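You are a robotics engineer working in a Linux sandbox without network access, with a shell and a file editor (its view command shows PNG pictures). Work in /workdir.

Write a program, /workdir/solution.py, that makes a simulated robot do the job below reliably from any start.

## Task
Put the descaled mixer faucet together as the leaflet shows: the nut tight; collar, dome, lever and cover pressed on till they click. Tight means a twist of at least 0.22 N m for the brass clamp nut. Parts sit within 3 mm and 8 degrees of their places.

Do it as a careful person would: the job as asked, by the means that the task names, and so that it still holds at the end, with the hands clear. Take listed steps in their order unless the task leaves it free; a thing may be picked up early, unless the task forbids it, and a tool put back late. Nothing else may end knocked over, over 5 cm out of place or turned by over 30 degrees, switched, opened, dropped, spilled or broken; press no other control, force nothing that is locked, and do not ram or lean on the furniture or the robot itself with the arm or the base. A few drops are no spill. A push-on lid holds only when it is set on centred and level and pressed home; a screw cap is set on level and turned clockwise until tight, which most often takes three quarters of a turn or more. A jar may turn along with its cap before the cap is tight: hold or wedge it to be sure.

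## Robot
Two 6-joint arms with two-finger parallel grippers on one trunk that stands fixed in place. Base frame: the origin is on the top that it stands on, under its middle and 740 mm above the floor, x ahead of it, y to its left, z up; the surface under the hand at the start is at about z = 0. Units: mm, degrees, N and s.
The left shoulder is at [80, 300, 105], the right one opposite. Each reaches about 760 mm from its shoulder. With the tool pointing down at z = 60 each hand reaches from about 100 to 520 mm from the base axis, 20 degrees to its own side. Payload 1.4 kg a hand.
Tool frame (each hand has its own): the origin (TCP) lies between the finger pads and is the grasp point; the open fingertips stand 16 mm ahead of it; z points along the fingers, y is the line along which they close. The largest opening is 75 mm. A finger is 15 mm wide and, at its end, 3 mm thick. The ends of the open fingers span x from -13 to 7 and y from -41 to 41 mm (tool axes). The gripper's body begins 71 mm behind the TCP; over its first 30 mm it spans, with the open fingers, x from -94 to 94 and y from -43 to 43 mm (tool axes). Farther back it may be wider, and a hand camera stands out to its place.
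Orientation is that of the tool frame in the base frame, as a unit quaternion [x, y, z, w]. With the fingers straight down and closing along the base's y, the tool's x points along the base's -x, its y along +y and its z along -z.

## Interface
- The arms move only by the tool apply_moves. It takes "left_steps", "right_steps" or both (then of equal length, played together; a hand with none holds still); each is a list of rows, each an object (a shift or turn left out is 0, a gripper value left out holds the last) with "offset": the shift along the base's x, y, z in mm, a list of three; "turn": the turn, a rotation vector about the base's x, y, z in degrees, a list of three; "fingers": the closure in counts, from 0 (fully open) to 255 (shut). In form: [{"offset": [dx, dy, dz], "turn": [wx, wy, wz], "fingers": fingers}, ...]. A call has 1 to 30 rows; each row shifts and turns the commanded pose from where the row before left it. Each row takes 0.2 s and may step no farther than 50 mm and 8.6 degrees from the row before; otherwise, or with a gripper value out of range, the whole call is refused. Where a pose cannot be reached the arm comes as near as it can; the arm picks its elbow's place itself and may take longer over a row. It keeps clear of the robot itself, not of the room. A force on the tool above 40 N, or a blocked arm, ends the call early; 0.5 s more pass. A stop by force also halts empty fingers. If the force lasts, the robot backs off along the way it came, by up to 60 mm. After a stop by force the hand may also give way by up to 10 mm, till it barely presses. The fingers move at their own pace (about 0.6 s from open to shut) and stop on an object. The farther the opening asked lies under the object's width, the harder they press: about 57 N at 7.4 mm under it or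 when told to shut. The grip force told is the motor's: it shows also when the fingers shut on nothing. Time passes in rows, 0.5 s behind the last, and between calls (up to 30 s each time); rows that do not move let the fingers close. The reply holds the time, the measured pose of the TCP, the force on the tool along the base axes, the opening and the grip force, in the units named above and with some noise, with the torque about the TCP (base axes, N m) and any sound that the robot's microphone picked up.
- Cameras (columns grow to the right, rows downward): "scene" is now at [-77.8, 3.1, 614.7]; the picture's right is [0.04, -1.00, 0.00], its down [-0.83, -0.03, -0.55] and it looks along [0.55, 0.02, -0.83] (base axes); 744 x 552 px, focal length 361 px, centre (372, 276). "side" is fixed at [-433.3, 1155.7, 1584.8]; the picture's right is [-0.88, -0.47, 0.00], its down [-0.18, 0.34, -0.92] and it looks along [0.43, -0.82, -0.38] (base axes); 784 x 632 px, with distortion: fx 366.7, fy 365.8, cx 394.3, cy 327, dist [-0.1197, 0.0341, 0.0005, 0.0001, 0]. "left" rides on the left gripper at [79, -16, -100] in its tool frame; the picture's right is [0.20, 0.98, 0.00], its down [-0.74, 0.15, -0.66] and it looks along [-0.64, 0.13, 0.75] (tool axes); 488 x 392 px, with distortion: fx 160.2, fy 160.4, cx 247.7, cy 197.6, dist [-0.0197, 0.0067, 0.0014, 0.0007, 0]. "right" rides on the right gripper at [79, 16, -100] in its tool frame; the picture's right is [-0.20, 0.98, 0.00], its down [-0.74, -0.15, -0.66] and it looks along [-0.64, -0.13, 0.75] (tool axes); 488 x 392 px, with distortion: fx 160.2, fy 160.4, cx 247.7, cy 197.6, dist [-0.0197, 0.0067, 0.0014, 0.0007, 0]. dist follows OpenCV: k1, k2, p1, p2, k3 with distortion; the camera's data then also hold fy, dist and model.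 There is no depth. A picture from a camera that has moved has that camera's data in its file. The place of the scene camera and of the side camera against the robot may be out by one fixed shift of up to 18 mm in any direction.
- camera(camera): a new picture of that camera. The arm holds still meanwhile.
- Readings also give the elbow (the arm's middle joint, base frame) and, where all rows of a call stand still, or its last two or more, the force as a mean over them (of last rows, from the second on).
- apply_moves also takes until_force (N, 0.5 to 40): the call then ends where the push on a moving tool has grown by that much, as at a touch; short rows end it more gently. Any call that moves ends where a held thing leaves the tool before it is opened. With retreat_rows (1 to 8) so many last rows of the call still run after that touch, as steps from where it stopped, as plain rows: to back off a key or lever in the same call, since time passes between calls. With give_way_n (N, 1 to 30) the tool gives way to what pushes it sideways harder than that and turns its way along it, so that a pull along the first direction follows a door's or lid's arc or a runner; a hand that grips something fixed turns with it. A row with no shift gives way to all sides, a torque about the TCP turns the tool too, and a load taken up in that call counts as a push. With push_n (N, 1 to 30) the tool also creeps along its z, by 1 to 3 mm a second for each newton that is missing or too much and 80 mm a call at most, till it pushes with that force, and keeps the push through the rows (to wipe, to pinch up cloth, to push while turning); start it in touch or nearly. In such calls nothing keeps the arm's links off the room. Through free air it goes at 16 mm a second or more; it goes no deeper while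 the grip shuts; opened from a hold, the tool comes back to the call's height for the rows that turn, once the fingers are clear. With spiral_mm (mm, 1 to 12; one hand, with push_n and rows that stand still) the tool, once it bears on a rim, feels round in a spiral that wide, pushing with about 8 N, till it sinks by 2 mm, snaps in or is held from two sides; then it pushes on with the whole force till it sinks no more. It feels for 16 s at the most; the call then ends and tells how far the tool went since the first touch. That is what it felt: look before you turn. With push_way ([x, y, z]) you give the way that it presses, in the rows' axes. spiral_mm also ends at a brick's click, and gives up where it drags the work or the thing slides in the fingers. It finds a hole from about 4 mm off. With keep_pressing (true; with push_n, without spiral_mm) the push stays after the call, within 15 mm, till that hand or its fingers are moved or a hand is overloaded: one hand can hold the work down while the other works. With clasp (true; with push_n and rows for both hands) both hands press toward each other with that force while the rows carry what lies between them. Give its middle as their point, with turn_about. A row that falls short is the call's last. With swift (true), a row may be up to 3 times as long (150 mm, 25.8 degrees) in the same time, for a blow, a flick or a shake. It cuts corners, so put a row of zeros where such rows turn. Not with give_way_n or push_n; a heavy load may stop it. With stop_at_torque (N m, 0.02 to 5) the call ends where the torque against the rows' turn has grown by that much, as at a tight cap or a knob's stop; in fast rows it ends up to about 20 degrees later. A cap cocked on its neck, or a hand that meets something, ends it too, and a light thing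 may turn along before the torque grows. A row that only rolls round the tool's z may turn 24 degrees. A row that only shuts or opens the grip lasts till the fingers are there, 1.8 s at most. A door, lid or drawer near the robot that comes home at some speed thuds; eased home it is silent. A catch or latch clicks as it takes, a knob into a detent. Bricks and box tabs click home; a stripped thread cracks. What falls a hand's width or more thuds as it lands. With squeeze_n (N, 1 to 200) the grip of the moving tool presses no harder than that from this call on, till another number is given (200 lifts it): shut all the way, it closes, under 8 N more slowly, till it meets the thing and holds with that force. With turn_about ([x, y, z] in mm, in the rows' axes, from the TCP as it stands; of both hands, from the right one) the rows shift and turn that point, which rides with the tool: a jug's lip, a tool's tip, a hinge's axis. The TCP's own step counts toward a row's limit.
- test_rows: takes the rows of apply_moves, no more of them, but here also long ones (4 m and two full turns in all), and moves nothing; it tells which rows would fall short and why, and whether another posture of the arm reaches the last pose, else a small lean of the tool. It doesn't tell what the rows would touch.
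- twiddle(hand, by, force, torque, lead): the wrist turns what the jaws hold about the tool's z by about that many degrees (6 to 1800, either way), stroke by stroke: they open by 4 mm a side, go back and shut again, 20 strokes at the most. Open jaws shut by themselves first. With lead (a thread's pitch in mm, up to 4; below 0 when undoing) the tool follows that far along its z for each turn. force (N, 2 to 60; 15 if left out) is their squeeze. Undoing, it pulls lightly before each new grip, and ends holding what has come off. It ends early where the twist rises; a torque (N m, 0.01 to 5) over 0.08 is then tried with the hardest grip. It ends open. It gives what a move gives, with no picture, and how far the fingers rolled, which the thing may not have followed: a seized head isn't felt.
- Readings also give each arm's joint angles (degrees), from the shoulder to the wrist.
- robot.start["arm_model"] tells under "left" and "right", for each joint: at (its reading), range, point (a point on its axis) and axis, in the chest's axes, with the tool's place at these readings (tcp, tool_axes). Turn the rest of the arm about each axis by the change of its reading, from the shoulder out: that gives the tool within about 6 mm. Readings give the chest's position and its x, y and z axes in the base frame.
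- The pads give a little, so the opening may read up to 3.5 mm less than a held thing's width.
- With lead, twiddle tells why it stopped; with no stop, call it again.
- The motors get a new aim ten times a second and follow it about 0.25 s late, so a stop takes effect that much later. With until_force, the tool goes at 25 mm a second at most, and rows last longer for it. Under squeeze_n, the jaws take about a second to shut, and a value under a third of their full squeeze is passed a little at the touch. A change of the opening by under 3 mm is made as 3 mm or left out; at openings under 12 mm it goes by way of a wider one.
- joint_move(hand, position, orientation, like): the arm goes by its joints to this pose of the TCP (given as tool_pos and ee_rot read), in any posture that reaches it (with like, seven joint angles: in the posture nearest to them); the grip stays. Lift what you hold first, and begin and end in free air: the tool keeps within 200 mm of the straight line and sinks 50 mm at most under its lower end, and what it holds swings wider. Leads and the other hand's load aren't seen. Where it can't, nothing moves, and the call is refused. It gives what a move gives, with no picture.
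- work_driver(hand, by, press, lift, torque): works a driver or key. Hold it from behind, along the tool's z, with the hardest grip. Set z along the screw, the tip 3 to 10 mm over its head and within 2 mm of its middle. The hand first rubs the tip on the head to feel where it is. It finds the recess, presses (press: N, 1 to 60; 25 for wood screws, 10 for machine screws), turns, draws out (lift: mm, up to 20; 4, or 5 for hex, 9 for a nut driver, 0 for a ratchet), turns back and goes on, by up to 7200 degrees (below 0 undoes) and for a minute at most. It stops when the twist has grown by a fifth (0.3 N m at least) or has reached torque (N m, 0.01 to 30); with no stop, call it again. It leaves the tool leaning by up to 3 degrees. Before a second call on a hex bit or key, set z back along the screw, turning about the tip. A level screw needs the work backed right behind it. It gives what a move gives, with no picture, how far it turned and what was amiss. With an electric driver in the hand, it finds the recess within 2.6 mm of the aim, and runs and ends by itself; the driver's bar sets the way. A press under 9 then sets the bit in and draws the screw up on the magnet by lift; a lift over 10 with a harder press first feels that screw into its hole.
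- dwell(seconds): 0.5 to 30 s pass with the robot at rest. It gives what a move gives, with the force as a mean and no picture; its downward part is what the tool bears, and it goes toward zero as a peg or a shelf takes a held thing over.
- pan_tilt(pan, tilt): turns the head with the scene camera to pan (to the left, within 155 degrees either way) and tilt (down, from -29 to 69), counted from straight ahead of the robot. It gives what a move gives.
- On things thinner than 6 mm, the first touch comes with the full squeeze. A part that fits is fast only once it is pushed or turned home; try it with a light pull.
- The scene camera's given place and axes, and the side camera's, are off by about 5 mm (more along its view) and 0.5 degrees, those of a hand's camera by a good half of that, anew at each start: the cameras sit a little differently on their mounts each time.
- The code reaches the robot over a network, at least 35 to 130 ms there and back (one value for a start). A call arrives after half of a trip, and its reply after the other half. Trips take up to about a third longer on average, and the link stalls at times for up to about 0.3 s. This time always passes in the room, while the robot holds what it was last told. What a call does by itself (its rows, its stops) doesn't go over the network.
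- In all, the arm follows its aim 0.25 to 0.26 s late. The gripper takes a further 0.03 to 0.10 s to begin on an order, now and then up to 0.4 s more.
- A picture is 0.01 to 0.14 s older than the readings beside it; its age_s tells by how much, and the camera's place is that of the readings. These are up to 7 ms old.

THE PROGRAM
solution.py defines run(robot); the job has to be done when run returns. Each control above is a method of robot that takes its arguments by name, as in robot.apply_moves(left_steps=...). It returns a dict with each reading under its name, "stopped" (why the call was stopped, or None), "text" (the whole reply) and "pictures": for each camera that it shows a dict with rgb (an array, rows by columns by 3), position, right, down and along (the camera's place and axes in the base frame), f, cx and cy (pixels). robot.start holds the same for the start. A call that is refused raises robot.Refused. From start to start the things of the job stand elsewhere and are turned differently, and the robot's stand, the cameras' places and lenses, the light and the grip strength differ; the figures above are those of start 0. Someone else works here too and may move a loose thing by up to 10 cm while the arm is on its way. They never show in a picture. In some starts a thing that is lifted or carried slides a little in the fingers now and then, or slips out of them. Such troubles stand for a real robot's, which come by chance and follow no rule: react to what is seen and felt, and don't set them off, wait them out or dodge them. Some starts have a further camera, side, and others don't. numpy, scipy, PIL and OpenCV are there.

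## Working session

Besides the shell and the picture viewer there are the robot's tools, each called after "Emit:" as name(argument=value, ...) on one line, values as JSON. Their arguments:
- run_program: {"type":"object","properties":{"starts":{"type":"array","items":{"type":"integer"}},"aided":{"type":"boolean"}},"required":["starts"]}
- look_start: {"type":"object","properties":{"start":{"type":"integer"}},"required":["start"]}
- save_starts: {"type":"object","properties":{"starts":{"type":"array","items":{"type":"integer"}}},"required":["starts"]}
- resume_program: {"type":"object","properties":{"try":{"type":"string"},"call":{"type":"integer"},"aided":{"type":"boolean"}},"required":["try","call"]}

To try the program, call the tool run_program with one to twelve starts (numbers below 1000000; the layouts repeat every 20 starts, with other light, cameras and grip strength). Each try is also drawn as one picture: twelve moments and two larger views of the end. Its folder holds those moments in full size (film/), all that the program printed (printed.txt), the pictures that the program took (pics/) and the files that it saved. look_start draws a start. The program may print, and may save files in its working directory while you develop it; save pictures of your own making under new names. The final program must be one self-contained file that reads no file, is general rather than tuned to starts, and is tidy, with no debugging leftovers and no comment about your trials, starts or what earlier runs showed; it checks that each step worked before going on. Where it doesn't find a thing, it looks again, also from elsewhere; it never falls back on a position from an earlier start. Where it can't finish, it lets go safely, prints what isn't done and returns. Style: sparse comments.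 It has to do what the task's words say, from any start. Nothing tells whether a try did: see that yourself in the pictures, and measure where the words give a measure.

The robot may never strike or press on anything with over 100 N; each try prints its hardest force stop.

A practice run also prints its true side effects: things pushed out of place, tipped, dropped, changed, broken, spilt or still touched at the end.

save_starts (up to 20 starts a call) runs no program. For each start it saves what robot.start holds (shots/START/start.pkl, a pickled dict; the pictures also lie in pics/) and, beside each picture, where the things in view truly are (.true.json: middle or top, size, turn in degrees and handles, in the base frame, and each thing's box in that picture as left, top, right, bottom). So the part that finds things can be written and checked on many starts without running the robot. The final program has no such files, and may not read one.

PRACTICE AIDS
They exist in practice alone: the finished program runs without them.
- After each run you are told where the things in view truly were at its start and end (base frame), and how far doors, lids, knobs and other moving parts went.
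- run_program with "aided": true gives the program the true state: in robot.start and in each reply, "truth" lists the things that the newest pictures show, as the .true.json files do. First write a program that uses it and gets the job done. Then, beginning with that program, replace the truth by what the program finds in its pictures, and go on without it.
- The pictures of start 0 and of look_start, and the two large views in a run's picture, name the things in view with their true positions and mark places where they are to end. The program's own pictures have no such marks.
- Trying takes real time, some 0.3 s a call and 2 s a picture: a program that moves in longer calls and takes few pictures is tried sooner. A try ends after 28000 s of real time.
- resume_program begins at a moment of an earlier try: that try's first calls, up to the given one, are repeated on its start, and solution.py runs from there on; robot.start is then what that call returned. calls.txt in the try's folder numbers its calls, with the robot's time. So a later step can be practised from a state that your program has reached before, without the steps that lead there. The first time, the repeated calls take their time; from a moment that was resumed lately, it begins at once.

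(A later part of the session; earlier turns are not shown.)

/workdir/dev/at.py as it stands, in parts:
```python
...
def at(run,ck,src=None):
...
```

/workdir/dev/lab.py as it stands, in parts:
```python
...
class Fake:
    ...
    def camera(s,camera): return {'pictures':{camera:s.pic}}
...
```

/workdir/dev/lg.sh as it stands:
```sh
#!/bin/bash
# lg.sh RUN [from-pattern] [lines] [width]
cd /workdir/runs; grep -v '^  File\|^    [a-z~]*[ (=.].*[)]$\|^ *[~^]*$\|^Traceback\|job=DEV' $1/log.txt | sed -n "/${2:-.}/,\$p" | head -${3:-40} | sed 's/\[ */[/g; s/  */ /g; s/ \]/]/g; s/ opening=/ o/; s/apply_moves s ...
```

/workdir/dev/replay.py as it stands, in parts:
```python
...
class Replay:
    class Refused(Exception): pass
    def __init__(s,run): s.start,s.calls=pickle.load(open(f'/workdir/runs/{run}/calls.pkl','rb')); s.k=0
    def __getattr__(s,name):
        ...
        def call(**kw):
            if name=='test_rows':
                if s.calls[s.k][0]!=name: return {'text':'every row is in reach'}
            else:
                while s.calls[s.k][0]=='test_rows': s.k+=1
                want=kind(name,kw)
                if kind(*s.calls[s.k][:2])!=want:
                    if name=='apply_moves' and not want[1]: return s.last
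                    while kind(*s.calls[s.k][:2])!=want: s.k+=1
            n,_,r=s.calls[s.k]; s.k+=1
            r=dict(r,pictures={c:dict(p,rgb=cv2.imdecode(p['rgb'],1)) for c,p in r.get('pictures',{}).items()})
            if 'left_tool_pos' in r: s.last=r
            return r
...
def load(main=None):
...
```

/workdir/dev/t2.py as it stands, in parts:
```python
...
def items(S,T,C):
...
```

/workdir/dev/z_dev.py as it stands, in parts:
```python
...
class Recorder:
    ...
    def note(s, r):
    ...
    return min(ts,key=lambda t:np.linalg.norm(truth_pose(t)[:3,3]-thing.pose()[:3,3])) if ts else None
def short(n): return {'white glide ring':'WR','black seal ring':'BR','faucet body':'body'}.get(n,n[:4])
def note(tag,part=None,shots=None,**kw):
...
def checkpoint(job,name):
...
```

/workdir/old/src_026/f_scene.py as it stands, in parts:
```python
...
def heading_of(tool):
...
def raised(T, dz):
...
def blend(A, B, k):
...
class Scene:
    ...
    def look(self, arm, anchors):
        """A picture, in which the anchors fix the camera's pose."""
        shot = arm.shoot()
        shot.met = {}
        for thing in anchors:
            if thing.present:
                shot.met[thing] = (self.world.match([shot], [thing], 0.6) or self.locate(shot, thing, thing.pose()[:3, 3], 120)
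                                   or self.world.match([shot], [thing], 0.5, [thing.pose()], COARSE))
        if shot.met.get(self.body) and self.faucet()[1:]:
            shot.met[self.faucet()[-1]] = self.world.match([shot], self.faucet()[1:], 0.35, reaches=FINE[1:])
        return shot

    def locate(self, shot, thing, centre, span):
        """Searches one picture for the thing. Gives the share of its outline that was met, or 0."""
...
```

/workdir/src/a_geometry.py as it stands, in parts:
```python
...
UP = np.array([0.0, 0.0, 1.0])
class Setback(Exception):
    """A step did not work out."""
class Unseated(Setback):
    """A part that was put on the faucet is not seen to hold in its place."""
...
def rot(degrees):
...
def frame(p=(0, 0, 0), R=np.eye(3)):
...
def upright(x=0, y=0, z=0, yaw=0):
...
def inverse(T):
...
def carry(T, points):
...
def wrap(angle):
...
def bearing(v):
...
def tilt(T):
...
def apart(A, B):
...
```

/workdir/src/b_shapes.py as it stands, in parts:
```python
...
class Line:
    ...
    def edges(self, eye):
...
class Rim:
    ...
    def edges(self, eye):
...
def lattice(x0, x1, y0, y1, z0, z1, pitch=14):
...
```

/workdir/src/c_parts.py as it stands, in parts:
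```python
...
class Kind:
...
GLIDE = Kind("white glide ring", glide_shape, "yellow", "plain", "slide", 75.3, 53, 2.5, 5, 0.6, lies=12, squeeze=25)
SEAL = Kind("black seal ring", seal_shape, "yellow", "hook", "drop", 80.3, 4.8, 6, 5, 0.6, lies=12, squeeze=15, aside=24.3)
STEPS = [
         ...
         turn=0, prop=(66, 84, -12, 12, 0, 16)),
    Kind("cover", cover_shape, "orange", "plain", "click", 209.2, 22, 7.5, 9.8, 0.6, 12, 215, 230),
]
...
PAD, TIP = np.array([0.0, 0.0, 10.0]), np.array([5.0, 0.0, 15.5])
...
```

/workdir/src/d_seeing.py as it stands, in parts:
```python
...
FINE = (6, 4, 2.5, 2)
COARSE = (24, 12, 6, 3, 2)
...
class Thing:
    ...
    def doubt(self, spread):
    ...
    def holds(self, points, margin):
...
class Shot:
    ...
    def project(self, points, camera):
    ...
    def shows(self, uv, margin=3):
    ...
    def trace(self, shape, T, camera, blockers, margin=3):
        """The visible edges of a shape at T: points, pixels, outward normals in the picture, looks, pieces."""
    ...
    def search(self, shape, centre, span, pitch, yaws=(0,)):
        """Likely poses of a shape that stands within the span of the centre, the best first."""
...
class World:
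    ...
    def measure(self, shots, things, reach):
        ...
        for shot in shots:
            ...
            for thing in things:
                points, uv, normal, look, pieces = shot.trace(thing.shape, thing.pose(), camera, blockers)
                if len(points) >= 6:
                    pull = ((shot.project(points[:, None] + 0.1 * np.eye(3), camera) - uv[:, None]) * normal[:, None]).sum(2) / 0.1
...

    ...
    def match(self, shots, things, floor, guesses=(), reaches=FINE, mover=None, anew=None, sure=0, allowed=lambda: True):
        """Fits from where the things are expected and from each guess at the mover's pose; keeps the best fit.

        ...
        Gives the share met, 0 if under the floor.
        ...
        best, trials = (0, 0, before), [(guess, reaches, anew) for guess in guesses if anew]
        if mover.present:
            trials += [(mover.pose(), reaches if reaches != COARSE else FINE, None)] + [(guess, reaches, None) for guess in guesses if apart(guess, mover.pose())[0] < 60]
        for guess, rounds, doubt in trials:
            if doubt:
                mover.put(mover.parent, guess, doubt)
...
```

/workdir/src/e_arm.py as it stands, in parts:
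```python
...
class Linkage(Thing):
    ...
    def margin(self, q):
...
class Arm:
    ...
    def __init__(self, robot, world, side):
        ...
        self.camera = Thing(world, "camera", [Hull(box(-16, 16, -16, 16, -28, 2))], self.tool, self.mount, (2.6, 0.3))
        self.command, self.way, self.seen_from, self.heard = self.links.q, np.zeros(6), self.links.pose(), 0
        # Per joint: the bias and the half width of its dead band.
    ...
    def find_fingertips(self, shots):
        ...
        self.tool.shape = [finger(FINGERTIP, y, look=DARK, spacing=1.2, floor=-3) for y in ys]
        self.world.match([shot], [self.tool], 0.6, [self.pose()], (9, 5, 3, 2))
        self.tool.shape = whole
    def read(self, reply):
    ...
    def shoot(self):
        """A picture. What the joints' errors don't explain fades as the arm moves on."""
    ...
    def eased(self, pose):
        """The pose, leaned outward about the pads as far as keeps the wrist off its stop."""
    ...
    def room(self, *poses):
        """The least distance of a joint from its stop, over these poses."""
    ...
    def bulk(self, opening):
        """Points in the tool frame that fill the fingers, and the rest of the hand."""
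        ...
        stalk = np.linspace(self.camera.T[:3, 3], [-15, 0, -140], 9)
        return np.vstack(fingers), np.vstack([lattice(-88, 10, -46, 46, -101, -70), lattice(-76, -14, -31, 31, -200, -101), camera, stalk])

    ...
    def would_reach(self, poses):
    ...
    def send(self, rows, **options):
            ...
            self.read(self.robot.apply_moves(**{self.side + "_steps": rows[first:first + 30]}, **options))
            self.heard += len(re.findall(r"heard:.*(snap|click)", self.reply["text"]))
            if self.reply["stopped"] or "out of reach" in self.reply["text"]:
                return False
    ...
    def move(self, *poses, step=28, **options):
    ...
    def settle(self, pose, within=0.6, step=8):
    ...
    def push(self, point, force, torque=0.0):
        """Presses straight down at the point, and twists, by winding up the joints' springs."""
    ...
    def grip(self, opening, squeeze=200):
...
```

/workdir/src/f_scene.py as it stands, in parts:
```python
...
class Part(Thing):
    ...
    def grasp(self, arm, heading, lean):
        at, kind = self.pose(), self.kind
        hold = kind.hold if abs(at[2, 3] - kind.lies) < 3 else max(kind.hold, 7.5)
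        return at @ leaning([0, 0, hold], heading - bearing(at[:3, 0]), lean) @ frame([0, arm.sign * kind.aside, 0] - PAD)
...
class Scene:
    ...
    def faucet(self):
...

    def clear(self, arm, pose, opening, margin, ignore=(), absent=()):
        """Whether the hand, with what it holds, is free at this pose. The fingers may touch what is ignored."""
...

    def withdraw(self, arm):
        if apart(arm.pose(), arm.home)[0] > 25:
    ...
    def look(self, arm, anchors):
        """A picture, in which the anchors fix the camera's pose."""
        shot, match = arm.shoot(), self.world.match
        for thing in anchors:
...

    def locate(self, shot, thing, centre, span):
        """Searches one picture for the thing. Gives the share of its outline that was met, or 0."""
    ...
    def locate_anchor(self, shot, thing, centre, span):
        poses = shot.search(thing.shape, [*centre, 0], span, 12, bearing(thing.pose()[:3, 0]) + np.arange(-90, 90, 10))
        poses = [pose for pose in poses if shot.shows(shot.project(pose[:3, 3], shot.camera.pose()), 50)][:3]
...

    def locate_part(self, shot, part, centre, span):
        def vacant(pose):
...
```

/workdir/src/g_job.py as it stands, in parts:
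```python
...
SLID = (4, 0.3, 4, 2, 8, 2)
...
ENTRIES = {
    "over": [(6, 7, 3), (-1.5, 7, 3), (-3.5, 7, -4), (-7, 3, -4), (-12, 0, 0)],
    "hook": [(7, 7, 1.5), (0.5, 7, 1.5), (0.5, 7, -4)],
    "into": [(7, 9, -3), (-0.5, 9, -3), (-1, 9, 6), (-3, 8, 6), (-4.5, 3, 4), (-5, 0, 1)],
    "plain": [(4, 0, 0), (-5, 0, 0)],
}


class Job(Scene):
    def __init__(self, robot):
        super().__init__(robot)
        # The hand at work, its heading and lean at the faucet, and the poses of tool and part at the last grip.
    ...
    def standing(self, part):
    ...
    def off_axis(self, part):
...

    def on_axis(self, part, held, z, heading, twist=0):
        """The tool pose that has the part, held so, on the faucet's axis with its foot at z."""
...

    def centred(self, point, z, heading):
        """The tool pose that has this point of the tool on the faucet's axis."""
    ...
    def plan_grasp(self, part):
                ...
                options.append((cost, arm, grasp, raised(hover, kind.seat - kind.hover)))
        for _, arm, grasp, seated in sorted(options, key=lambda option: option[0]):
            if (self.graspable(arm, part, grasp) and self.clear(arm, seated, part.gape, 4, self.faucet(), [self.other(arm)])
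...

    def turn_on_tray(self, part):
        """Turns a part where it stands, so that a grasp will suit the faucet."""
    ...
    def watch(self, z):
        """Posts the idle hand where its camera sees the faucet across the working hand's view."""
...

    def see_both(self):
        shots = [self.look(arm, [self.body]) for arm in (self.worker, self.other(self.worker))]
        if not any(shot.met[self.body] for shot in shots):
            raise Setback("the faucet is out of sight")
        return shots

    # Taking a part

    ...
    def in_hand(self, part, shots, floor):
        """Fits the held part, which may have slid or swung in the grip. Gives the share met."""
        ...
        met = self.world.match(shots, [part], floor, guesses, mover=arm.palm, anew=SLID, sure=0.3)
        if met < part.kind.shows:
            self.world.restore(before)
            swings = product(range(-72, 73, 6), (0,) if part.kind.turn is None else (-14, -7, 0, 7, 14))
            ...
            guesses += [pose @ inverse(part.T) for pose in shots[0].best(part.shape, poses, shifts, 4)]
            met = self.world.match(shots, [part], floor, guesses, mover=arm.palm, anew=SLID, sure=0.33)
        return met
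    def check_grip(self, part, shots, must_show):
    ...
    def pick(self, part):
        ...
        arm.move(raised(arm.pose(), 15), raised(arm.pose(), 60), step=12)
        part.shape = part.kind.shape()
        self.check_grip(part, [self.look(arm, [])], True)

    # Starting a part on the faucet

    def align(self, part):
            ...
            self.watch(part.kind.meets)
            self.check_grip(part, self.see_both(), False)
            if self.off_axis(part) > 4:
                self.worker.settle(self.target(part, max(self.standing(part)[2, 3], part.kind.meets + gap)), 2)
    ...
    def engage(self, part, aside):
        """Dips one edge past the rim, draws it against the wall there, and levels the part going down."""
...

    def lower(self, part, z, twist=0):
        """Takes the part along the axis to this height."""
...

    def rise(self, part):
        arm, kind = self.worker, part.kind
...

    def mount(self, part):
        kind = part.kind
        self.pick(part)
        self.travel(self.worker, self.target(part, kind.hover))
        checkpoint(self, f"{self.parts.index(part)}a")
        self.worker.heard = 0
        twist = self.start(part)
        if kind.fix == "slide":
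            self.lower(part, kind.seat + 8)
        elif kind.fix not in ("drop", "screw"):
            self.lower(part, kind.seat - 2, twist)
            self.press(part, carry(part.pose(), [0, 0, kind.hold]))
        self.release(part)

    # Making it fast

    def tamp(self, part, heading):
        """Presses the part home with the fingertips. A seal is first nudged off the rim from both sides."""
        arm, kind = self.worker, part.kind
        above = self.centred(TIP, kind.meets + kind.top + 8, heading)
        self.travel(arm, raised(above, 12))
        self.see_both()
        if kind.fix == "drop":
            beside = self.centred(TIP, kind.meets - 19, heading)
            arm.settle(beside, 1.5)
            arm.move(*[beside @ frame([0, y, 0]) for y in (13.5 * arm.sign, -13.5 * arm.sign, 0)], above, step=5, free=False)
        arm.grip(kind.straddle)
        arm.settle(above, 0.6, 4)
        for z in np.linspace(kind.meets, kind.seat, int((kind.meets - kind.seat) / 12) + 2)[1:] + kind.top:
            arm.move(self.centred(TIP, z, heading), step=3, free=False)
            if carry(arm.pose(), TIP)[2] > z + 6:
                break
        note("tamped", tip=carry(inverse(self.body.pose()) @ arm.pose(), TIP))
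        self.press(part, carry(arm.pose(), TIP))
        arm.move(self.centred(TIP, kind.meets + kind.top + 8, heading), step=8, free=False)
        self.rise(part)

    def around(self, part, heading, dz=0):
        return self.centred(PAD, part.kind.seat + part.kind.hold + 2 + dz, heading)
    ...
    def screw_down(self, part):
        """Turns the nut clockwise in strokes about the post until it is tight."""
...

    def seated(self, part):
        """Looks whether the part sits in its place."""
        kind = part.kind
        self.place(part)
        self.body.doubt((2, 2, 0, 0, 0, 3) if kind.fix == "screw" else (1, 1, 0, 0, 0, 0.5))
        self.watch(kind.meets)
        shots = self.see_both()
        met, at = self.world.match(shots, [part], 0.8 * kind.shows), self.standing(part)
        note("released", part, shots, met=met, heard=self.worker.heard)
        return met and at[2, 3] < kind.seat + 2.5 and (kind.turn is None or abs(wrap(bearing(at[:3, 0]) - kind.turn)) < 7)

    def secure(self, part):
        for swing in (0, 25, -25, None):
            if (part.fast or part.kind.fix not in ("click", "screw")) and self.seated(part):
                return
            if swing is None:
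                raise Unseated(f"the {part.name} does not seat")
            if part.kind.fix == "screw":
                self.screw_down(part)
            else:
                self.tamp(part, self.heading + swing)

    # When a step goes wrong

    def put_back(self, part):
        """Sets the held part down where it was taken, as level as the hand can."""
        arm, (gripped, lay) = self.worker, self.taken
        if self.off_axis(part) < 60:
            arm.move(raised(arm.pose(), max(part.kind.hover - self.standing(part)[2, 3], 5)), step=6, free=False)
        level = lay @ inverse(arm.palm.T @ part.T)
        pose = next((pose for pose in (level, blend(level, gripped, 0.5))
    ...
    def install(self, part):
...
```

View /tmp/a.png

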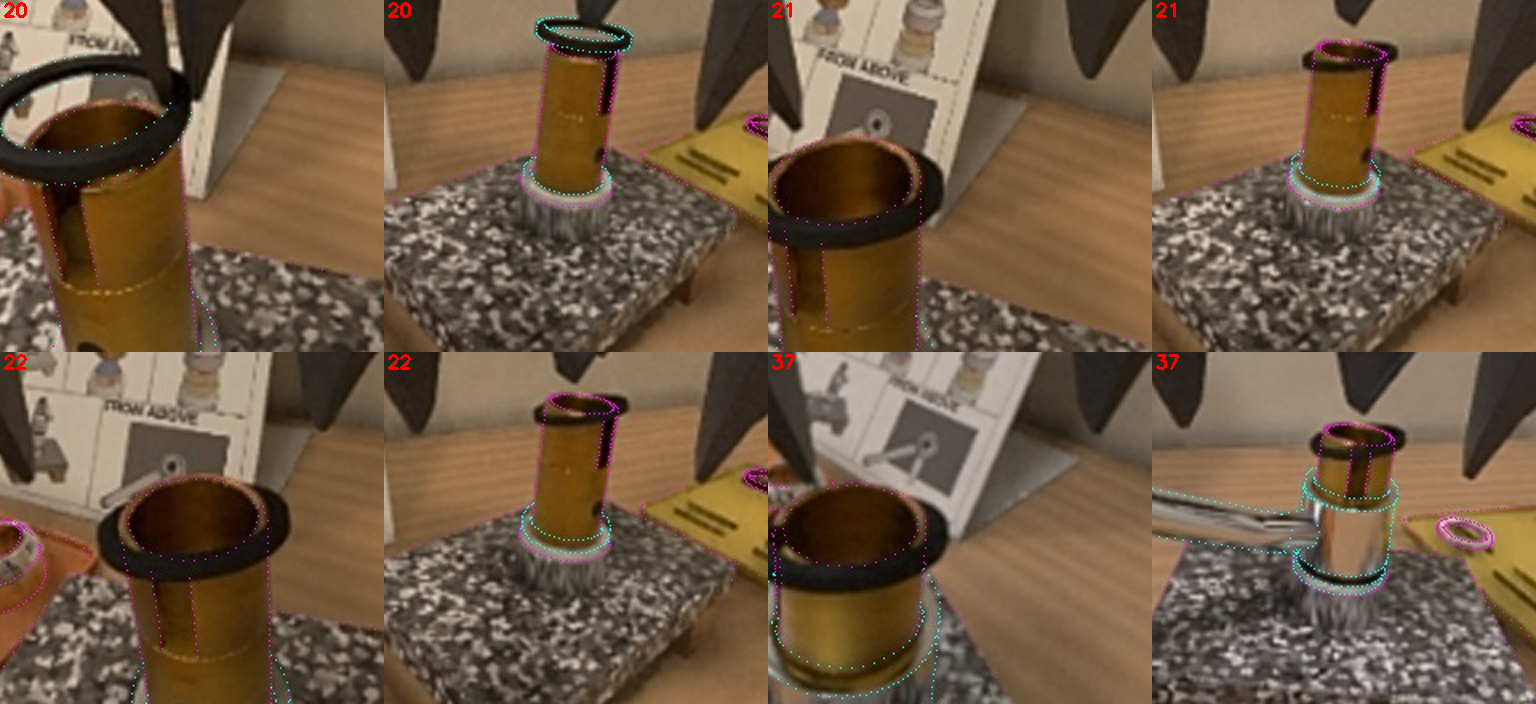

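```bash
cd /workdir/dev; cat > t23.py <<'E'
# t23.py RUN...: seal near the post, per call, around each release
from replay import *
import sys
for run in sys.argv[1:]:
    st,calls=pickle.load(open(f'/workdir/runs/{run}/calls.pkl','rb')); body=None; out=[]; last=None
    for k,(n,kw,r) in enumerate(calls):
        for t in r.get('truth') or []:
            if t['name']=='faucet body': body=np.array(t['centre'][:2])
        if body is None or n!='apply_moves': continue
        s=[(round(t['centre'][2]),t['tilt']) for t in r.get('truth') or [] if t['name']=='black seal ring' and np.linalg.norm(body-t['centre'][:2])<40 and 135<t['centre'][2]<165]
        if s or last: out.append(f"{k+1}:o{r['right_opening']:.0f},z{r['right_tool_pos'][2]:.0f}{s}"); last=s
    print(run,' '.join(out).replace(', ',',')[:520])
E
grep -H "TEST seal" ../runs/027*/log.txt | grep -E "seal [DE]" | cut -c9-90; python t23.py 027_start202 027_start208 027_start205 028_start215 028_start218 028_start213
```

```text
027_start201/log.txt:TEST seal D [(True, 83.0, 0)]
027_start202/log.txt:TEST seal E [(True, 83.0, 0)]
027_start204/log.txt:TEST seal D [(True, 88.0, 0)]
027_start205/log.txt:TEST seal E [(True, 88.0, 0)]
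027_start207/log.txt:TEST seal D [(True, 83.0, 0)]
027_start208/log.txt:TEST seal E [(True, 83.0, 0)]
027_start210/log.txt:TEST seal D [(True, 88.0, 0)]
027_start202 259:o5,z172[(161,4)] 260:o19,z169[] 293:o19,z175[(156,16)] 294:o19,z191[(156,16)] 295:o75,z191[(156,16)] 299:o75,z194[(156,16)] 300:o44,z194[(156,16)] 303:o44,z189[(156,16)] 304:o44,z183[(156,16)] 305:o44,z186[(156,16)] 306:o44,z185[(156,16)] 307:o44,z137[(155,27)] 308:o44,z137[(155,27)] 309:o44,z134[(155,27)] 310:o44,z135[(155,27)] 311:o44,z182[(155,27)] 312:o44,z189[(155,27)] 313:o75,z189[(155,27)] 317:o75,z194[(155,27)] 318:o44,z194[(155,27)] 321:o44,z186[(155,27)] 322:o44,z184[(155,27)] 323:o44,z185[(155,27)] 3
027_start208 241:o5,z176[(162,1)] 242:o19,z175[] 279:o5,z172[(161,0)] 280:o19,z172[]
027_start205 256:o5,z187[(164,1)] 257:o5,z191[] 267:o5,z187[(163,0)] 268:o19,z186[(149,10)] 269:o19,z208[(149,10)] 270:o75,z209[(149,10)] 274:o75,z211[(149,10)] 275:o44,z211[(149,10)] 278:o44,z199[(149,10)] 279:o44,z198[(149,10)] 280:o44,z197[(149,10)] 281:o44,z199[(149,10)] 282:o44,z115[] 326:o4,z187[(157,8)] 327:o19,z186[]
028_start215 127:o5,z175[(163,7)] 128:o19,z175[(154,12)] 129:o19,z190[(154,12)] 130:o75,z191[(154,12)] 134:o75,z196[(154,12)] 137:o75,z151[(154,12)] 138:o75,z183[(154,12)] 139:o45,z183[(154,12)] 140:o45,z184[(154,12)] 141:o45,z183[(154,12)] 142:o45,z183[(154,12)] 143:o45,z183[(154,12)] 144:o45,z170[(154,11)] 145:o45,z164[] 238:o5,z173[(162,7)] 239:o19,z173[]
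028_start218 127:o5,z179[(162,7)] 128:o19,z179[(155,15)] 129:o19,z196[(155,15)] 130:o75,z196[(155,15)] 134:o75,z200[(155,15)] 137:o75,z156[(155,15)] 138:o75,z187[(155,15)] 139:o44,z187[(155,15)] 140:o44,z188[(155,15)] 141:o44,z188[(155,15)] 142:o44,z188[(155,15)] 143:o44,z188[(155,15)] 144:o44,z176[(154,12)] 145:o44,z174[(154,12)] 146:o44,z175[(154,12)] 147:o44,z187[(154,12)] 148:o44,z194[(154,12)] 149:o75,z194[(154,12)] 153:o75,z199[(154,12)] 156:o75,z154[(154,12)] 157:o75,z187[(154,12)] 158:o44,z187[(154,12)] 159:o44,z186[(15
028_start213 118:o6,z185[(163,7)] 119:o19,z185[] 205:o6,z187[(164,6)] 206:o6,z190[] 208:o6,z185[(162,6)] 209:o18,z186[]
```

```bash
cd /workdir; for s in 217 219 222 220; do echo == $s; dev/lg.sh 028_start$s "CHECKPOINT 9a" 60 130 | sed '/CHECKPOINT 9 /,$d' | grep -v "align\|CHECK" | tail -12 | sed 's/ limit=.*//' | cut -c1-105; done
```

```text
== 217
[823] pressed n=12 z=207.4 force=11.9
[824] pressed n=18 z=202.1 force=17.3
[825] pressed n=24 z=198.4 force=22.6
 apply_moves stopped: stopped in row 5 (left hand): the arm was blocked
[826] pressed n=30 z=208.9 force=0.9
 apply_moves stopped: stopped in row 8 (left hand): the arm was blocked
[827] pressed n=34 z=208.7 force=-0.2
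[842] tamped tip=[0.5 -0.5 220.3]
[843] pressed n=5 z=231.7 force=3.7
 heard: snap
[844] pressed n=12 z=220.6 force=11.3
[850] released leve on [0.3 0.2 182.8] t0.1 y-0.3 T[1 1 183] t0 y-1 b.62 b.63 #119 met=0.53 heard=1
== 219
[669] pressed n=12 z=203.6 force=11.8
[670] pressed n=18 z=200.0 force=17.1
[671] pressed n=24 z=198.6 force=23.4
[672] pressed n=30 z=197.2 force=28.0
 apply_moves stopped: stopped in row 5 (right hand): the arm was blocked
[673] pressed n=34 z=205.1 force=1.3
[688] tamped tip=[-1.9 0.4 210.2]
[689] pressed n=5 z=223.0 force=4.4
[690] pressed n=12 z=219.1 force=14.0
 heard: snap
[691] pressed n=18 z=214.3 force=19.3
[697] released leve on [-0.7 -0. 182.1] t0.2 y-0.8 T[0 0 183] t0 y0 b.68 b.68 #107 met=0.49 heard=1
== 222
[667] pressed n=24 z=210.4 force=5.6
 left OOR: row 1 (row 1: the arm would meet the other arm; short by 31.0 mm and 6.0 degrees)
[668] pressed n=30 z=210.4 force=4.8
 left OOR: row 1 (row 1: the arm would meet the other arm; short by 33.0 mm and 7.0 degrees)
[669] pressed n=34 z=210.3 force=4.8
 left OOR: row 1 (row 1: the arm would meet the other arm; short by 20.0 mm and 7.0 degrees)
[682] tamped tip=[-0.4 1.1 211.3]
[683] pressed n=5 z=222.8 force=3.4
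[684] pressed n=12 z=220.7 force=13.4
 heard: snap
[685] pressed n=18 z=214.5 force=17.5
[691] released leve on [-0.2 0.5 182.4] t0.2 y-0.4 T[1 0 183] t0 y-0 b.73 b.61 #115 met=0.57 heard=1
== 220
[682] depth leve on [0.6 0.1 199.6] t0.4 y0.0 p[-1 0 0][0 -1 0] T[2 1 200] t1 y-1 b.66 #104 met=0.59 o36.
[684] depth leve on [0.5 0.1 199.3] t1.2 y-0.0 p[-1 0 0][0 -1 0] T[2 1 200] t0 y-1 b.65 #105 met=0.61 o36
[686] depth leve on [0.3 0.3 199.3] t1.9 y-0.1 p[-1 0 0][0 -1 0] T[2 1 199] t1 y-1 b.66 #106 met=0.61 o36
[686] BLOCKED leve on [0.3 0.3 199.3] t1.9 y-0.1
[688] depth leve on [1.1 -0.2 211.9] t1.9 y-0.1 p[-1 0 0][0 -1 0] T[4 0 211] t1 y-1 b.65 #107 met=0.55 o3
[700] depth leve on [0. -0.1 199.6] t0.8 y-0.2 p[-1 0 0][0 -1 0] T[2 1 200] t0 y-1 b.61 #110 met=0.58 o36
[702] depth leve on [-2.5 1.1 192.5] t0.8 y-0.2 p[-1 0 0][0 -1 0] T[0 1 193] t0 y-1 b.65 #111 met=0.61 o3
[704] pressed n=5 z=202.3 force=9.0
[705] pressed n=12 z=200.6 force=14.3
 heard: snap
[706] pressed n=18 z=196.9 force=21.1
[712] released leve on [-1. 0.2 182.7] t0.3 y-0.8 T[-1 0 183] t0 y-1 b.69 b.64 #112 met=0.58 heard=1
```

```bash
cd /workdir; for s in 213 215; do echo == $s; dev/lg.sh 028_start$s "CHECKPOINT 10a" 600 130 | tail -8 | cut -c1-115; done; python dev/t20.py 028_start217 cover 861 870 | cut -c1-150;  python dev/t20.py 028_start217 body 861 870 | cut -c80-150
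```

```text
== 213
[1271] pressed n=12 z=221.9 force=9.7 limit=21.7
 heard: snap
[1272] pressed n=18 z=217.7 force=17.9 limit=17.7
 heard: pop
 heard: snap
[1278] released cove on [-0.2 -0.4 208.9] t0.0 y122.3 T[0 0 209] t0 y-32 b.70 b.64 #238 met=0.74 heard=2
CHECKPOINT 10 call 1278 cpu 260
wall 4826 cpu 260
== 215
[885] depth cove on [-0.1 -0.3 213.6] t0.9 y-30.9 p[0 0 -2][1 0 0] T[1 0 213] t1 y-29 b.61 #148 met=0.62 o20.5
[887] depth cove on [1.2 -3. 208.2] t0.8 y-31.0 p[5 0 -3][2 0 0] T[-1 1 210] t1 y-29 b.59 #149 met=0.54 o20.5
[889] pressed n=5 z=225.8 force=8.7 limit=20.5
 heard: snap
[890] pressed n=12 z=222.9 force=14.9 limit=15.9
[896] released cove on [-0.1 0.1 208.3] t0.0 y-30.7 T[-1 0 209] t0 y-29 b.64 b.52 #150 met=0.76 heard=1
CHECKPOINT 10 call 896 cpu 230
wall 3431 cpu 230
861 apply l [271.9, 146.7, 37.9] 50.1 0.3 [-6.6, 3.1, -0.4] [-0.34, -0.25, -0.1] [([278.0, 142.0, 10.0], [4.0, 15.0], -90.0, 0)]
862 apply l [274.5, 146.5, 39.5] 50.0 0.1 [6.9, 1.0, 1.3] [0.0, 0.13, -0.09] [([278.0, 142.0, 10.0], [4.0, 15.0], -90.0, 0)]
863 camer l None None None None None [([278.0, 142.0, 10.0], [4.0, 15.0], -90.0, 0)]
864 apply l [274.5, 146.5, 39.4] 50.0 0.0 [6.5, 0.9, 2.2] [0.0, 0.09, -0.1] [([278.0, 142.0, 10.0], [4.0, 15.0], -90.0, 0)]
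865 apply l [269.9, 138.0, 33.6] 50.2 0.9 [-3.1, 6.3, 12.2] [-0.82, 0.02, -0.21] [([278.0, 142.0, 10.0], [4.0, 15.0], -90.0, 0)]
866 apply l [270.6, 138.2, 32.6] 50.5 2.6 [-3.0, 8.0, 15.8] [-1.42, -0.1, -0.43] [([278.0, 142.0, 10.0], [4.0, 15.0], -90.0, 0)]
867 apply l [271.2, 137.9, 31.5] 50.6 3.2 [-4.5, 12.5, 19.5] [-2.01, -0.21, -0.59] [([278.0, 142.0, 10.0], [4.0, 15.0], -90.0, 0)]
868 apply l [271.2, 137.3, 30.1] 50.6 2.7 [-4.3, 12.2, 20.9] [-1.99, -0.18, -0.63] [([278.0, 142.0, 10.0], [4.0, 15.0], -90.0, 0)]
869 apply l [276.1, 135.3, 27.8] 0.0 37.5 [-10.7, 10.5, 16.2] [-1.96, -0.97, -0.55] [([278.0, 142.0, 10.0], [4.0, 15.0], -90.0, 0)]
870 apply l [296.9, 140.4, 30.2] 49.6 0.1 [-5.8, 8.6, 13.3] [-1.44, -0.05, -0.43] [([278.0, 142.0, 10.0], [4.0, 15.0], -90.0, 0)]
] [([361.0, -31.0, 80.0], [0.0, 159.0], -84.0, 0)]
[361.0, -31.0, 80.0], [0.0, 159.0], -84.0, 0)]
0, 0)]
361.0, -31.0, 80.0], [0.0, 159.0], -84.0, 0)]
] [([361.0, -31.0, 80.0], [0.0, 159.0], -84.0, 0)]
] [([361.0, -31.0, 80.0], [0.0, 159.0], -84.0, 0)]
59] [([361.0, -31.0, 80.0], [0.0, 159.0], -84.0, 0)]
63] [([361.0, -31.0, 80.0], [0.0, 159.0], -84.0, 0)]
.55] [([371.0, -42.0, 80.0], [0.0, 159.0], -88.0, 0)]
3] [([371.0, -42.0, 80.0], [0.0, 159.0], -88.0, 0)]
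```

```bash
cd /workdir/dev; cat > t24.py <<'E'
# t24.py RUN...: true spout yaw on the body, as it changes, with checkpoints
from replay import *
import sys,re
for run in sys.argv[1:]:
    st,calls=pickle.load(open(f'/workdir/runs/{run}/calls.pkl','rb')); body=None; out=[]; last=None
    log=open(f'/workdir/runs/{run}/log.txt').read(); ck={int(c):n for n,c in re.findall(r'CHECKPOINT (\d+) call (\d+)',log)}; on=0
    for k,(n,kw,r) in enumerate(calls,1):
        if k in ck and int(ck[k])>=2: out.append(f'<{ck[k]}>'); on=1
        T={t['name']:t for t in r.get('truth') or []}
        if on and 'faucet body' in T and 'swivel spout' in T:
            y=T['swivel spout']['yaw']-T['faucet body']['yaw']; y=(y+180)%360-180
            if last is None or abs(y-last)>1.5: out.append(f'{k}:{y:.0f}'); last=y
    print(run[-3:],' '.join(out), '| est', re.findall(r'released spou.*? y(\S+)',log))
E
python t24.py 028_start2{12..20} 028_start222 028_start223
```

```text
212 <2> 209:-55 <3> <4> <5> <6> <7> 827:-57 835:-63 | est ['-55.6']
213 <2> 169:-58 <3> <4> <5> <6> <7> <8> <9> <10> | est ['-57.6']
214 <2> 173:-56 <3> <4> <5> <6> <7> <8> <9> 666:-61 | est ['-55.9']
215 <2> 201:-55 <3> <4> <5> <6> <7> <8> <9> <10> | est ['-54.4']
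216 <2> 231:-58 | est ['-55.3', '-58.8']
217 <2> 255:-55 <3> <4> <5> <6> <7> <8> <9> 865:-53 870:-51 1081:-49 | est ['-54.3']
218 <2> 274:-58 <3> <4> <5> <6> <7> <8> <9> 826:-60 1149:-62 | est ['-54.5']
219 <2> 191:-56 <3> <4> <5> <6> <7> <8> <9> 881:-51 1241:-49 1425:-47 | est ['-54.5']
220 <2> 172:-57 <3> <4> <5> <6> <7> <8> <9> | est ['-56.3']
222 <2> 170:-55 <3> <4> <5> <6> <7> <8> <9> | est ['-54.6']
223 <2> 178:-55 <3> <4> <5> | est ['-53.3']
```

```bash
cd /workdir; python - <<'E'
import re,glob,collections
R=collections.defaultdict(list)
for f in sorted(glob.glob('runs/028*/log.txt')):
    part=None; heard=False; tamp=''
    for l in open(f):
        m=re.match(r'\[\d+\] plan (\S+)',l)
        if m: part=m.group(1); tamp=''
        if 'tamped' in l: tamp='T'
        if 'heard: snap' in l: heard=True
        elif heard:
            m=re.search(r'pressed n=(\d+).*force=(\S+)',l); R[part].append(tamp+(m.group(1) if m else l.split()[1])); heard=False
        if 'heard:' in l and 'snap' not in l: R['other'].append(f[-11:-8]+part+l.strip()[7:])
for k,v in R.items(): print(k,' '.join(v))
E
sed -n '/def passable/,/def withdraw/p' src/f_scene.py >/dev/null; cd dev; cat > t25.py <<'E'
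# why no free way
from at import *
import sys
G,job,R=at(sys.argv[1],sys.argv[2]); S=G['Scene']; g=G
def passable(self, arm, start, way):
    ends, least = (start, way[-1]), min(1.5, arm.links.margin(arm.links.q) - 1)
    for n,(a, b) in enumerate(zip([start] + way, way)):
        for k in np.linspace(0, 1, int(max(np.divide(g['apart'](a, b), (25, 12)))) + 2)[1:]:
            pose = arm.eased(g['blend'](a, b, k)); free = min(g['apart'](pose, end)[0] for end in ends)
            if arm.room(pose) < least: LOG.append(f'{n}:{k:.1f}room'); return False
            m=min(18, 0.3 * free - 2)
            if free > 12 and not self.clear(arm, pose, arm.opening, m):
                w=[]
                for t in self.world.things:
                    if t.present and t.shape:
                        t.present=False
                        if self.clear(arm,pose,arm.opening,m): w.append(t.name[:5])
                        t.present=True
                LOG.append(f'{n}:{k:.1f}m{m:.0f}{"+".join(w)}'); return False
    LOG.append('OK'); return True
S.passable=passable; tr=S.travel; LOG=[]
def travel(s,arm,goal):
    LOG.clear()
    try: return tr(s,arm,goal)
    except g['Setback']:
        print(arm.pose()[:3,3].round(),g['heading_of'](arm.pose()).round(),'->',goal[:3,3].round(),g['heading_of'](goal).round(),*LOG); raise SystemExit
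S.travel=travel
job.install(job.parts[10])
E
export OMP_NUM_THREADS=1; python t25.py 028_start220 9
```

```text
coll 24 24 18 24 24 24 24 18 18 24
dome 18 18 18 18 18 18 18 18
leve 18 18 12 T12 18 T18 18 T18
cove 18 released 12
other 213coveoves stopped: None | heard: pop 217coveoves stopped: None | heard: pop 223cartoves stopped: stopped in row 5 (right hand): the held thing left the tool; the commanded pose is now the measured one | heard: thud stopped in row 5 (right hand): the held thing left the tool; the commanded pose is now the measured one
[276. 191.  85.] -27.0 -> [327.  11. 245.] -47.0 0:0.2m13spout 0:0.4m18spout 0:0.3m13spout 0:0.4m18spout 0:0.3m13spout 0:0.2m12spout 0:0.4m18spout 0:0.2m13spout 0:0.4m18spout 0:0.2m13spout 0:0.2m12spout 0:0.3m18spout 0:0.2m13spout 0:0.3m18spout 0:0.2m13spout 0:0.2m12spout
```

```bash
cd /workdir; rm -rf old/src_028; cp -r src old/src_028; python - <<'E'
def sub(p,*pairs):
    s=open(p).read()
    for a,b in pairs:
        if isinstance(a,tuple):
            i=s.index(a[0]); j=s.index(a[1],i); s=s[:i]+b+s[j:]
        else:
            assert s.count(a)==1,(p,a,s.count(a)); s=s.replace(a,b)
    open(p,'w').write(s)
sub('src/d_seeing.py',
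('''                points, uv, normal, look, pieces = shot.trace(thing.shape, thing.pose(), camera, blockers)
''','''                edges = shot.trace(thing.shape, thing.pose(), camera, blockers)
                # Edges that may look like anything mislead a wide search.
                points, uv, normal, look, pieces = (column[edges[3].any(1) | (reach < 10)] for column in edges)
'''),
(('        if mover.present:\n            trials +=','        for guess, rounds, doubt in trials:'),
'''        if mover.present:
            trials.append((mover.pose(), FINE, None))
            trials += [(guess, reaches, None) for guess in guesses if apart(guess, mover.pose())[0] < 25]
'''))
sub('src/e_arm.py',
('lattice(-88, 10, -46, 46, -101, -70)','lattice(-95, 10, -46, 46, -101, -70)'),
('''            self.heard += len(re.findall(r"heard:.*(snap|click)", self.reply["text"]))
''','''            for sound in re.findall("snap|click|pop", "".join(re.findall("heard:.*", self.reply["text"]))):
                self.clicked = sound != "pop"
'''),
('self.seen_from, self.heard = self.links.q, np.zeros(6), self.links.pose(), 0','self.seen_from, self.clicked = self.links.q, np.zeros(6), self.links.pose(), False'),
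('self.world.match([shot], [self.tool], 0.6, [self.pose()], (9, 5, 3, 2))','self.world.match([shot], [self.tool], 0.6, [self.pose()], (9, 5, 3, 2))'))
sub('src/c_parts.py',
('Kind("cover", cover_shape, "orange", "plain", "click", 209.2, 22, 7.5,','Kind("cover", cover_shape, "orange", "on", "click", 209.2, 22, 9.3,'))
sub('src/f_scene.py',
(('    def clear(self, arm, pose','    def withdraw(self'),
'''    def clear(self, arm, pose, opening, margin, ignore=(), absent=(), berth=7):
        """Whether the hand, with what it holds, is free at this pose. The fingers may touch what is ignored."""
        away = [thing for each in (arm, *absent) for thing in (each.tool, each.camera)]
        fingers, hand = (carry(pose, points) for points in arm.bulk(opening))
        held = self.held(arm)
        near = np.vstack([fingers] + [carry(pose @ arm.palm.T @ part.T, part.cloud) for part in held])
        for thing in self.world.things:
            if thing.present and thing.shape and thing not in away + held:
                wide = berth if thing in self.faucet() else 7
                if thing.holds(hand, max(margin, wide)) or thing not in ignore and thing.holds(near, max(margin, wide - 7)):
                    return False
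        return hand[:, 2].min() > 12 + margin / 2

    def passable(self, arm, start, way, margin):
        ends, least = (start, way[-1]), min(1.5, arm.links.margin(arm.links.q) - 1)
        for a, b in zip([start] + way, way):
            for k in np.linspace(0, 1, int(max(np.divide(apart(a, b), (20, 10)))) + 2)[1:]:
                pose = arm.eased(blend(a, b, k))
                free = min(apart(pose, end)[0] for end in ends)
                if arm.room(pose) < least or free > 12 and not self.clear(arm, pose, arm.opening, min(margin, 0.3 * free - 2)):
                    return False
        return True

    def travel(self, arm, goal):
        """Moves to the goal by the lowest free way. An idle hand that bars all ways steps aside."""
        start, other = arm.pose(), self.other(arm)
        ways = [[goal]]
        for height in np.arange(max(start[2, 3], goal[2, 3]), 310, 25):
            for shares in ((0, 1), (0.3, 1), (0, 0.7), (0.3, 0.7), (0.5,)):
                vias = [blend(start, goal, k) for k in shares]
                ways.append([raised(via, height - via[2, 3]) for via in vias] + [goal])
        movable = not self.held(other) and min(apart(other.pose(), other.home)[0], apart(goal, arm.home)[0]) > 30
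        for margin, way in product((18,) if movable else (18, 11, 6), ways):
            if self.passable(arm, start, way, margin) and arm.would_reach(way):
                return arm.move(*way)
        if not movable:
            raise Setback(f"the {arm.side} hand finds no free way")
        self.withdraw(other)
        return self.travel(arm, goal)

'''),
(('        shot, match = arm.shoot(), self.world.match','    def locate(self'),
'''        shot = arm.shoot()
        for thing in anchors:
            if thing.present:
                shot.met[thing] = (self.world.match([shot], self.loaded(thing), 0.58)
                                   or self.locate_anchor(shot, thing, thing.pose()[:2, 3], 120))
        return shot

    def loaded(self, anchor):
        return [anchor] + [part for part in self.parts if part.done and part.parent is anchor]

'''),
(('        poses = shot.search(thing.shape, [*centre, 0], span, 12','    def locate_part'),
'''        def in_view(pose):
            return shot.shows(shot.project(pose[:3, 3], shot.camera.pose()), 50)

        poses = shot.search(thing.shape, [*centre, 0], span, 12, bearing(thing.pose()[:3, 0]) + np.arange(-90, 90, 10))
        poses = list(filter(in_view, poses))[:3] + list(filter(in_view, [thing.pose()] * thing.present))
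        if not poses:
            return 0
        return self.world.match([shot], self.loaded(thing), 0.45, poses, COARSE, anew=(30, 30, 0.1, 0.03, 0.03, 10), sure=0.5)

'''),
('hold = kind.hold if abs(at[2, 3] - kind.lies) < 3 else max(kind.hold, 7.5)','hold = kind.hold if abs(at[2, 3] - kind.lies) < 3 else max(kind.hold, 7.5)'))
sub('src/g_job.py',
('''    "plain": [(4, 0, 0), (-5, 0, 0)],
}
''','''    "plain": [(4, 0, 0), (-5, 0, 0)],
    "on": [(4, 0, 0), (-2.5, 0, 0)],
}
# Tried in turn: shifts for a part that stays on the rim, and slants for one that wedges on the post.
ASIDES = [(0, 0), (0, 0), (0, 0), (1.5, 0), (-1.5, 0), (0, 1.2), (0, -1.2)]
SLANTS = [(0, 0), (0, -2), (0, 2), (2, 0), (-2, 0)]
'''),
(('    def on_axis(self','    def centred('),
'''    def on_axis(self, part, held, z, heading, turn=(0, 0, 0)):
        """The tool pose that has the part, held so, on the faucet's axis with its foot at z."""
        place = self.body.pose() @ upright(z=z, yaw=part.kind.turn or 0)
        if part.kind.turn is None:
            place = place @ upright(yaw=heading - heading_of(place @ inverse(held)))
        return place @ frame(R=rot(turn)) @ inverse(held)

    def target(self, part, z, turn=(0, 0, 0)):
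        return self.on_axis(part, self.worker.palm.T @ part.T, z, self.heading, turn)

'''),
(('        for _, arm, grasp, seated in sorted(options','    def turn_on_tray'),
'''        for berth, (_, arm, grasp, seated) in product((26, 18, 10), sorted(options, key=lambda option: option[0])):
            if (self.graspable(arm, part, grasp, berth) and self.clear(arm, seated, part.gape, 4, self.faucet(), [self.other(arm)])
                    and arm.would_reach([raised(grasp, 60), grasp])):
                return arm, grasp
        return None

    def graspable(self, arm, part, grasp, berth=14):
        """Whether the hand can come down to this grasp, giving the faucet that berth."""
        for dz, opening in product((0, 15), (part.kind.width, part.gape)):
            fingers = carry(inverse(part.pose()) @ raised(grasp, dz), arm.bulk(opening)[0])
            if any(piece.holds(fingers, 2.5).any() for piece in part.shape if isinstance(piece, Hull)):
                return False
        return arm.room(grasp, raised(grasp, 60)) > 5 and all(
            self.clear(arm, raised(grasp, dz), part.gape, 4, [part, *self.ground], [self.other(arm)], berth)
            for dz in range(0, 150, 20))

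'''),
(('    def see_both(self)','    # Taking a part'),
'''    def see_both(self):
        return [self.look(arm, [self.body]) for arm in (self.worker, self.other(self.worker))]

'''),
('        if met < part.kind.shows:\n','        if met < 0.8 * part.kind.shows:\n'),
('mover=arm.palm, anew=SLID, sure=0.33)','mover=arm.palm, anew=SLID, sure=0.9 * part.kind.shows)'),
('''            self.check_grip(part, self.see_both(), False)
''','''            shots = self.see_both()
            if not any(shot.met[self.body] for shot in shots):
                raise Setback("the faucet is out of sight")
            self.check_grip(part, shots, False)
'''),
(('    def lower(self','    def rise(self'),
'''    def lower(self, part, z, turn=(0, 0, 0)):
        """Takes the part along the axis to this height. Gives whether it kept up."""
        start = self.standing(part)[2, 3]
        for height in np.linspace(start, z, int(abs(start - z) / 13) + 2)[1:]:
            self.worker.move(self.target(part, height, turn), step=3, free=False)
            if self.standing(part)[2, 3] > max(height, part.kind.seat + 4) + 7:
                return False
        return True

    def lift(self, part, z):
        self.worker.settle(raised(self.worker.pose(), z - self.standing(part)[2, 3]), 2, 4)

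    def entered(self, part):
        at = self.standing(part)
        return self.off_axis(part) < 6 and tilt(at) < 8 and part.kind.meets - at[2, 3] > (6 if part.kind.fix == "key" else 3.5)

    def seen_to_enter(self, part):
        shots = self.see_both()
        met = self.in_hand(part, shots, 0.25)
        note("depth", part, shots, met=met, opening=self.worker.opening)
        return self.entered(part)

    def sinks(self, part):
        """Eases the engaged part in. Gives the twist at which it went, or None."""
        kind, first = part.kind, ENTRIES[part.kind.entry][-1][0]
        tries = [(dz, 0) for dz in range(first, -14, -4)] + [(-11, twist) for twist in (4, -4, 8, -8) if kind.fix == "key"]
        for dz, twist in tries:
            if (dz, twist) != tries[0]:
                self.lower(part, kind.meets + dz, twist * UP)
            if self.seen_to_enter(part):
                return twist
            if tilt(self.standing(part)) > 8 or self.off_axis(part) > 1.8:
                break
        return None

    def bring_down(self, part, twist):
        """Takes the part down to its seat; where it wedges, it is drawn back and goes on at another slant."""
        kind = part.kind
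        for slant in SLANTS:
            if self.lower(part, kind.seat + (8 if kind.fix == "slide" else -2), (*slant, twist)):
                break
            note("WEDGED", part)
            self.worker.move(self.target(part, min(self.standing(part)[2, 3] + 12, kind.meets - 7), twist * UP), step=3, free=False)
        if kind.fix != "slide":
            self.press(part, carry(part.pose(), [0, 0, kind.hold]))

    def put_on(self, part):
        """Puts the held part on the faucet; where it stays on the rim, it is lifted and aimed anew."""
        kind = part.kind
        for aside in ASIDES:
            self.align(part)
            self.engage(part, aside)
            twist = 0 if kind.entry in ("hook", "on") else self.sinks(part)
            if twist is not None:
                if kind.fix not in ("drop", "screw"):
                    self.bring_down(part, twist)
                if kind.entry != "on" or part.fast:
                    return
            note("BLOCKED", part)
            self.lift(part, kind.meets + 10)
        raise Setback(f"the {part.name} does not go on")

    def press(self, part, point):
        """Presses the part down; one that clicks, ever harder until it does."""
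        arm = self.worker
        for force in (5, 12, 18, 24, 29) if part.kind.fix == "click" else (5,):
            if not arm.clicked and not arm.push(point, force):
                self.withdraw(self.other(arm))
            note("pressed", n=force, z=arm.pose()[2, 3], force=arm.force[2])
        arm.push(point, 0)
        part.fast = arm.clicked

'''),
('''        part.shape = part.kind.shape()

    def release''','''        part.shape = part.kind.shape()
        for below in self.loaded(self.body)[1:]:
            below.doubt((0.2, 0.2, 0.2, 0.3, 0.3, 0.7))

    def release'''),
(('    def mount(self','    def around(self'),
'''    def mount(self, part):
        self.pick(part)
        self.travel(self.worker, self.target(part, part.kind.hover))
        checkpoint(self, f"{self.parts.index(part)}a")
        self.worker.clicked = False
        self.put_on(part)
        self.release(part)

    # Making it fast

    def tamp(self, part, swing):
        """Presses the part home with the fingertips, on its high side if it hangs askew."""
        arm, kind = self.worker, part.kind
        if tilt(self.standing(part)) > 6:
            swing = swing / 3 + wrap(2 * (bearing(part.pose()[:3, 2]) + 90 - self.heading)) / 2
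        heights = np.linspace(kind.meets + 8, kind.seat, int((kind.meets - kind.seat) / 12) + 2) + kind.top
        for heading in self.heading + np.clip(swing, -55, 55) * np.linspace(1, 0, 8):
            above, *way = (self.centred(TIP, z, heading) for z in heights)
            if (arm.room(way[-1]) > 3 and self.clear(arm, way[-1], kind.straddle, 4, self.faucet(), [self.other(arm)])
                    and arm.would_reach([raised(above, 12), way[-1]])):
                break
        self.travel(arm, raised(above, 12))
        arm.grip(kind.straddle)
        self.see_both()
        arm.settle(self.centred(TIP, heights[0], heading), 0.6, 4)
        for z in heights[1:]:
            arm.move(self.centred(TIP, z, heading), step=3, free=False)
            if carry(arm.pose(), TIP)[2] > z + 9:
                break
        note("tamped", tip=carry(inverse(self.body.pose()) @ arm.pose(), TIP), swing=heading - self.heading, wanted=swing)
        self.press(part, carry(arm.pose(), TIP))
        arm.move(self.centred(TIP, heights[0], heading), step=8, free=False)
        self.rise(part)

'''),
(('    def seated(self','    # When a step goes wrong'),
'''    def seated(self, part):
        """Looks whether the part sits in its place, or else where on the faucet it is stuck."""
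        kind = part.kind
        self.place(part)
        self.body.doubt((2, 2, 0, 0, 0, 3) if kind.fix == "screw" else (1, 1, 0, 0, 0, 0.5))
        self.watch(kind.meets)
        shots = self.see_both()
        stuck = [raised(part.pose(), dz) for dz in np.arange(6, kind.meets - kind.seat + 3, 6)]
        if kind.fix in ("drop", "slide"):
            stuck += [self.body.pose() @ upright(0, 0, kind.meets - 6.5, yaw) @ frame(R=rot([0, 14, 0])) for yaw in range(0, 360, 60)]
        met = self.world.match(shots, [part], 0.9 * kind.shows, stuck, anew=(1.5, 1.5, 3, 5, 5, 2), sure=0.9 * kind.shows)
        at = self.standing(part)
        note("released", part, shots, met=met, fast=int(part.fast), lean=bearing(part.pose()[:3, 2]) - self.heading)
        return met and abs(at[2, 3] - kind.seat) < 2.8 and (kind.turn is None or abs(wrap(bearing(at[:3, 0]) - kind.turn)) < 7)

    def secure(self, part):
        for swing in (0, -40, 40, -20, None):
            part.fast &= part.kind.fix != "click" or self.worker.clicked
            if (part.fast or part.kind.fix not in ("click", "screw")) and self.seated(part):
                return
            if swing is None:
                raise Unseated(f"the {part.name} does not seat")
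            if part.kind.fix == "screw":
                self.screw_down(part)
            else:
                self.tamp(part, swing)

'''),
('''            arm.move(raised(arm.pose(), max(part.kind.hover - self.standing(part)[2, 3], 5)), step=6, free=False)
''','''            self.lift(part, max(part.kind.hover, self.standing(part)[2, 3] + 5))
            if self.standing(part)[2, 3] < part.kind.hover - 6:
                raise Setback(f"the {part.name} does not come off the faucet")
'''))
E
grep -n "heard" src/*.py dev/z_dev.py | cut -c1-120; ./build.sh main1
```

```text
src/e_arm.py:167:            for sound in re.findall("snap|click|pop", "".join(re.findall("heard:.*", self.reply["text"]
```

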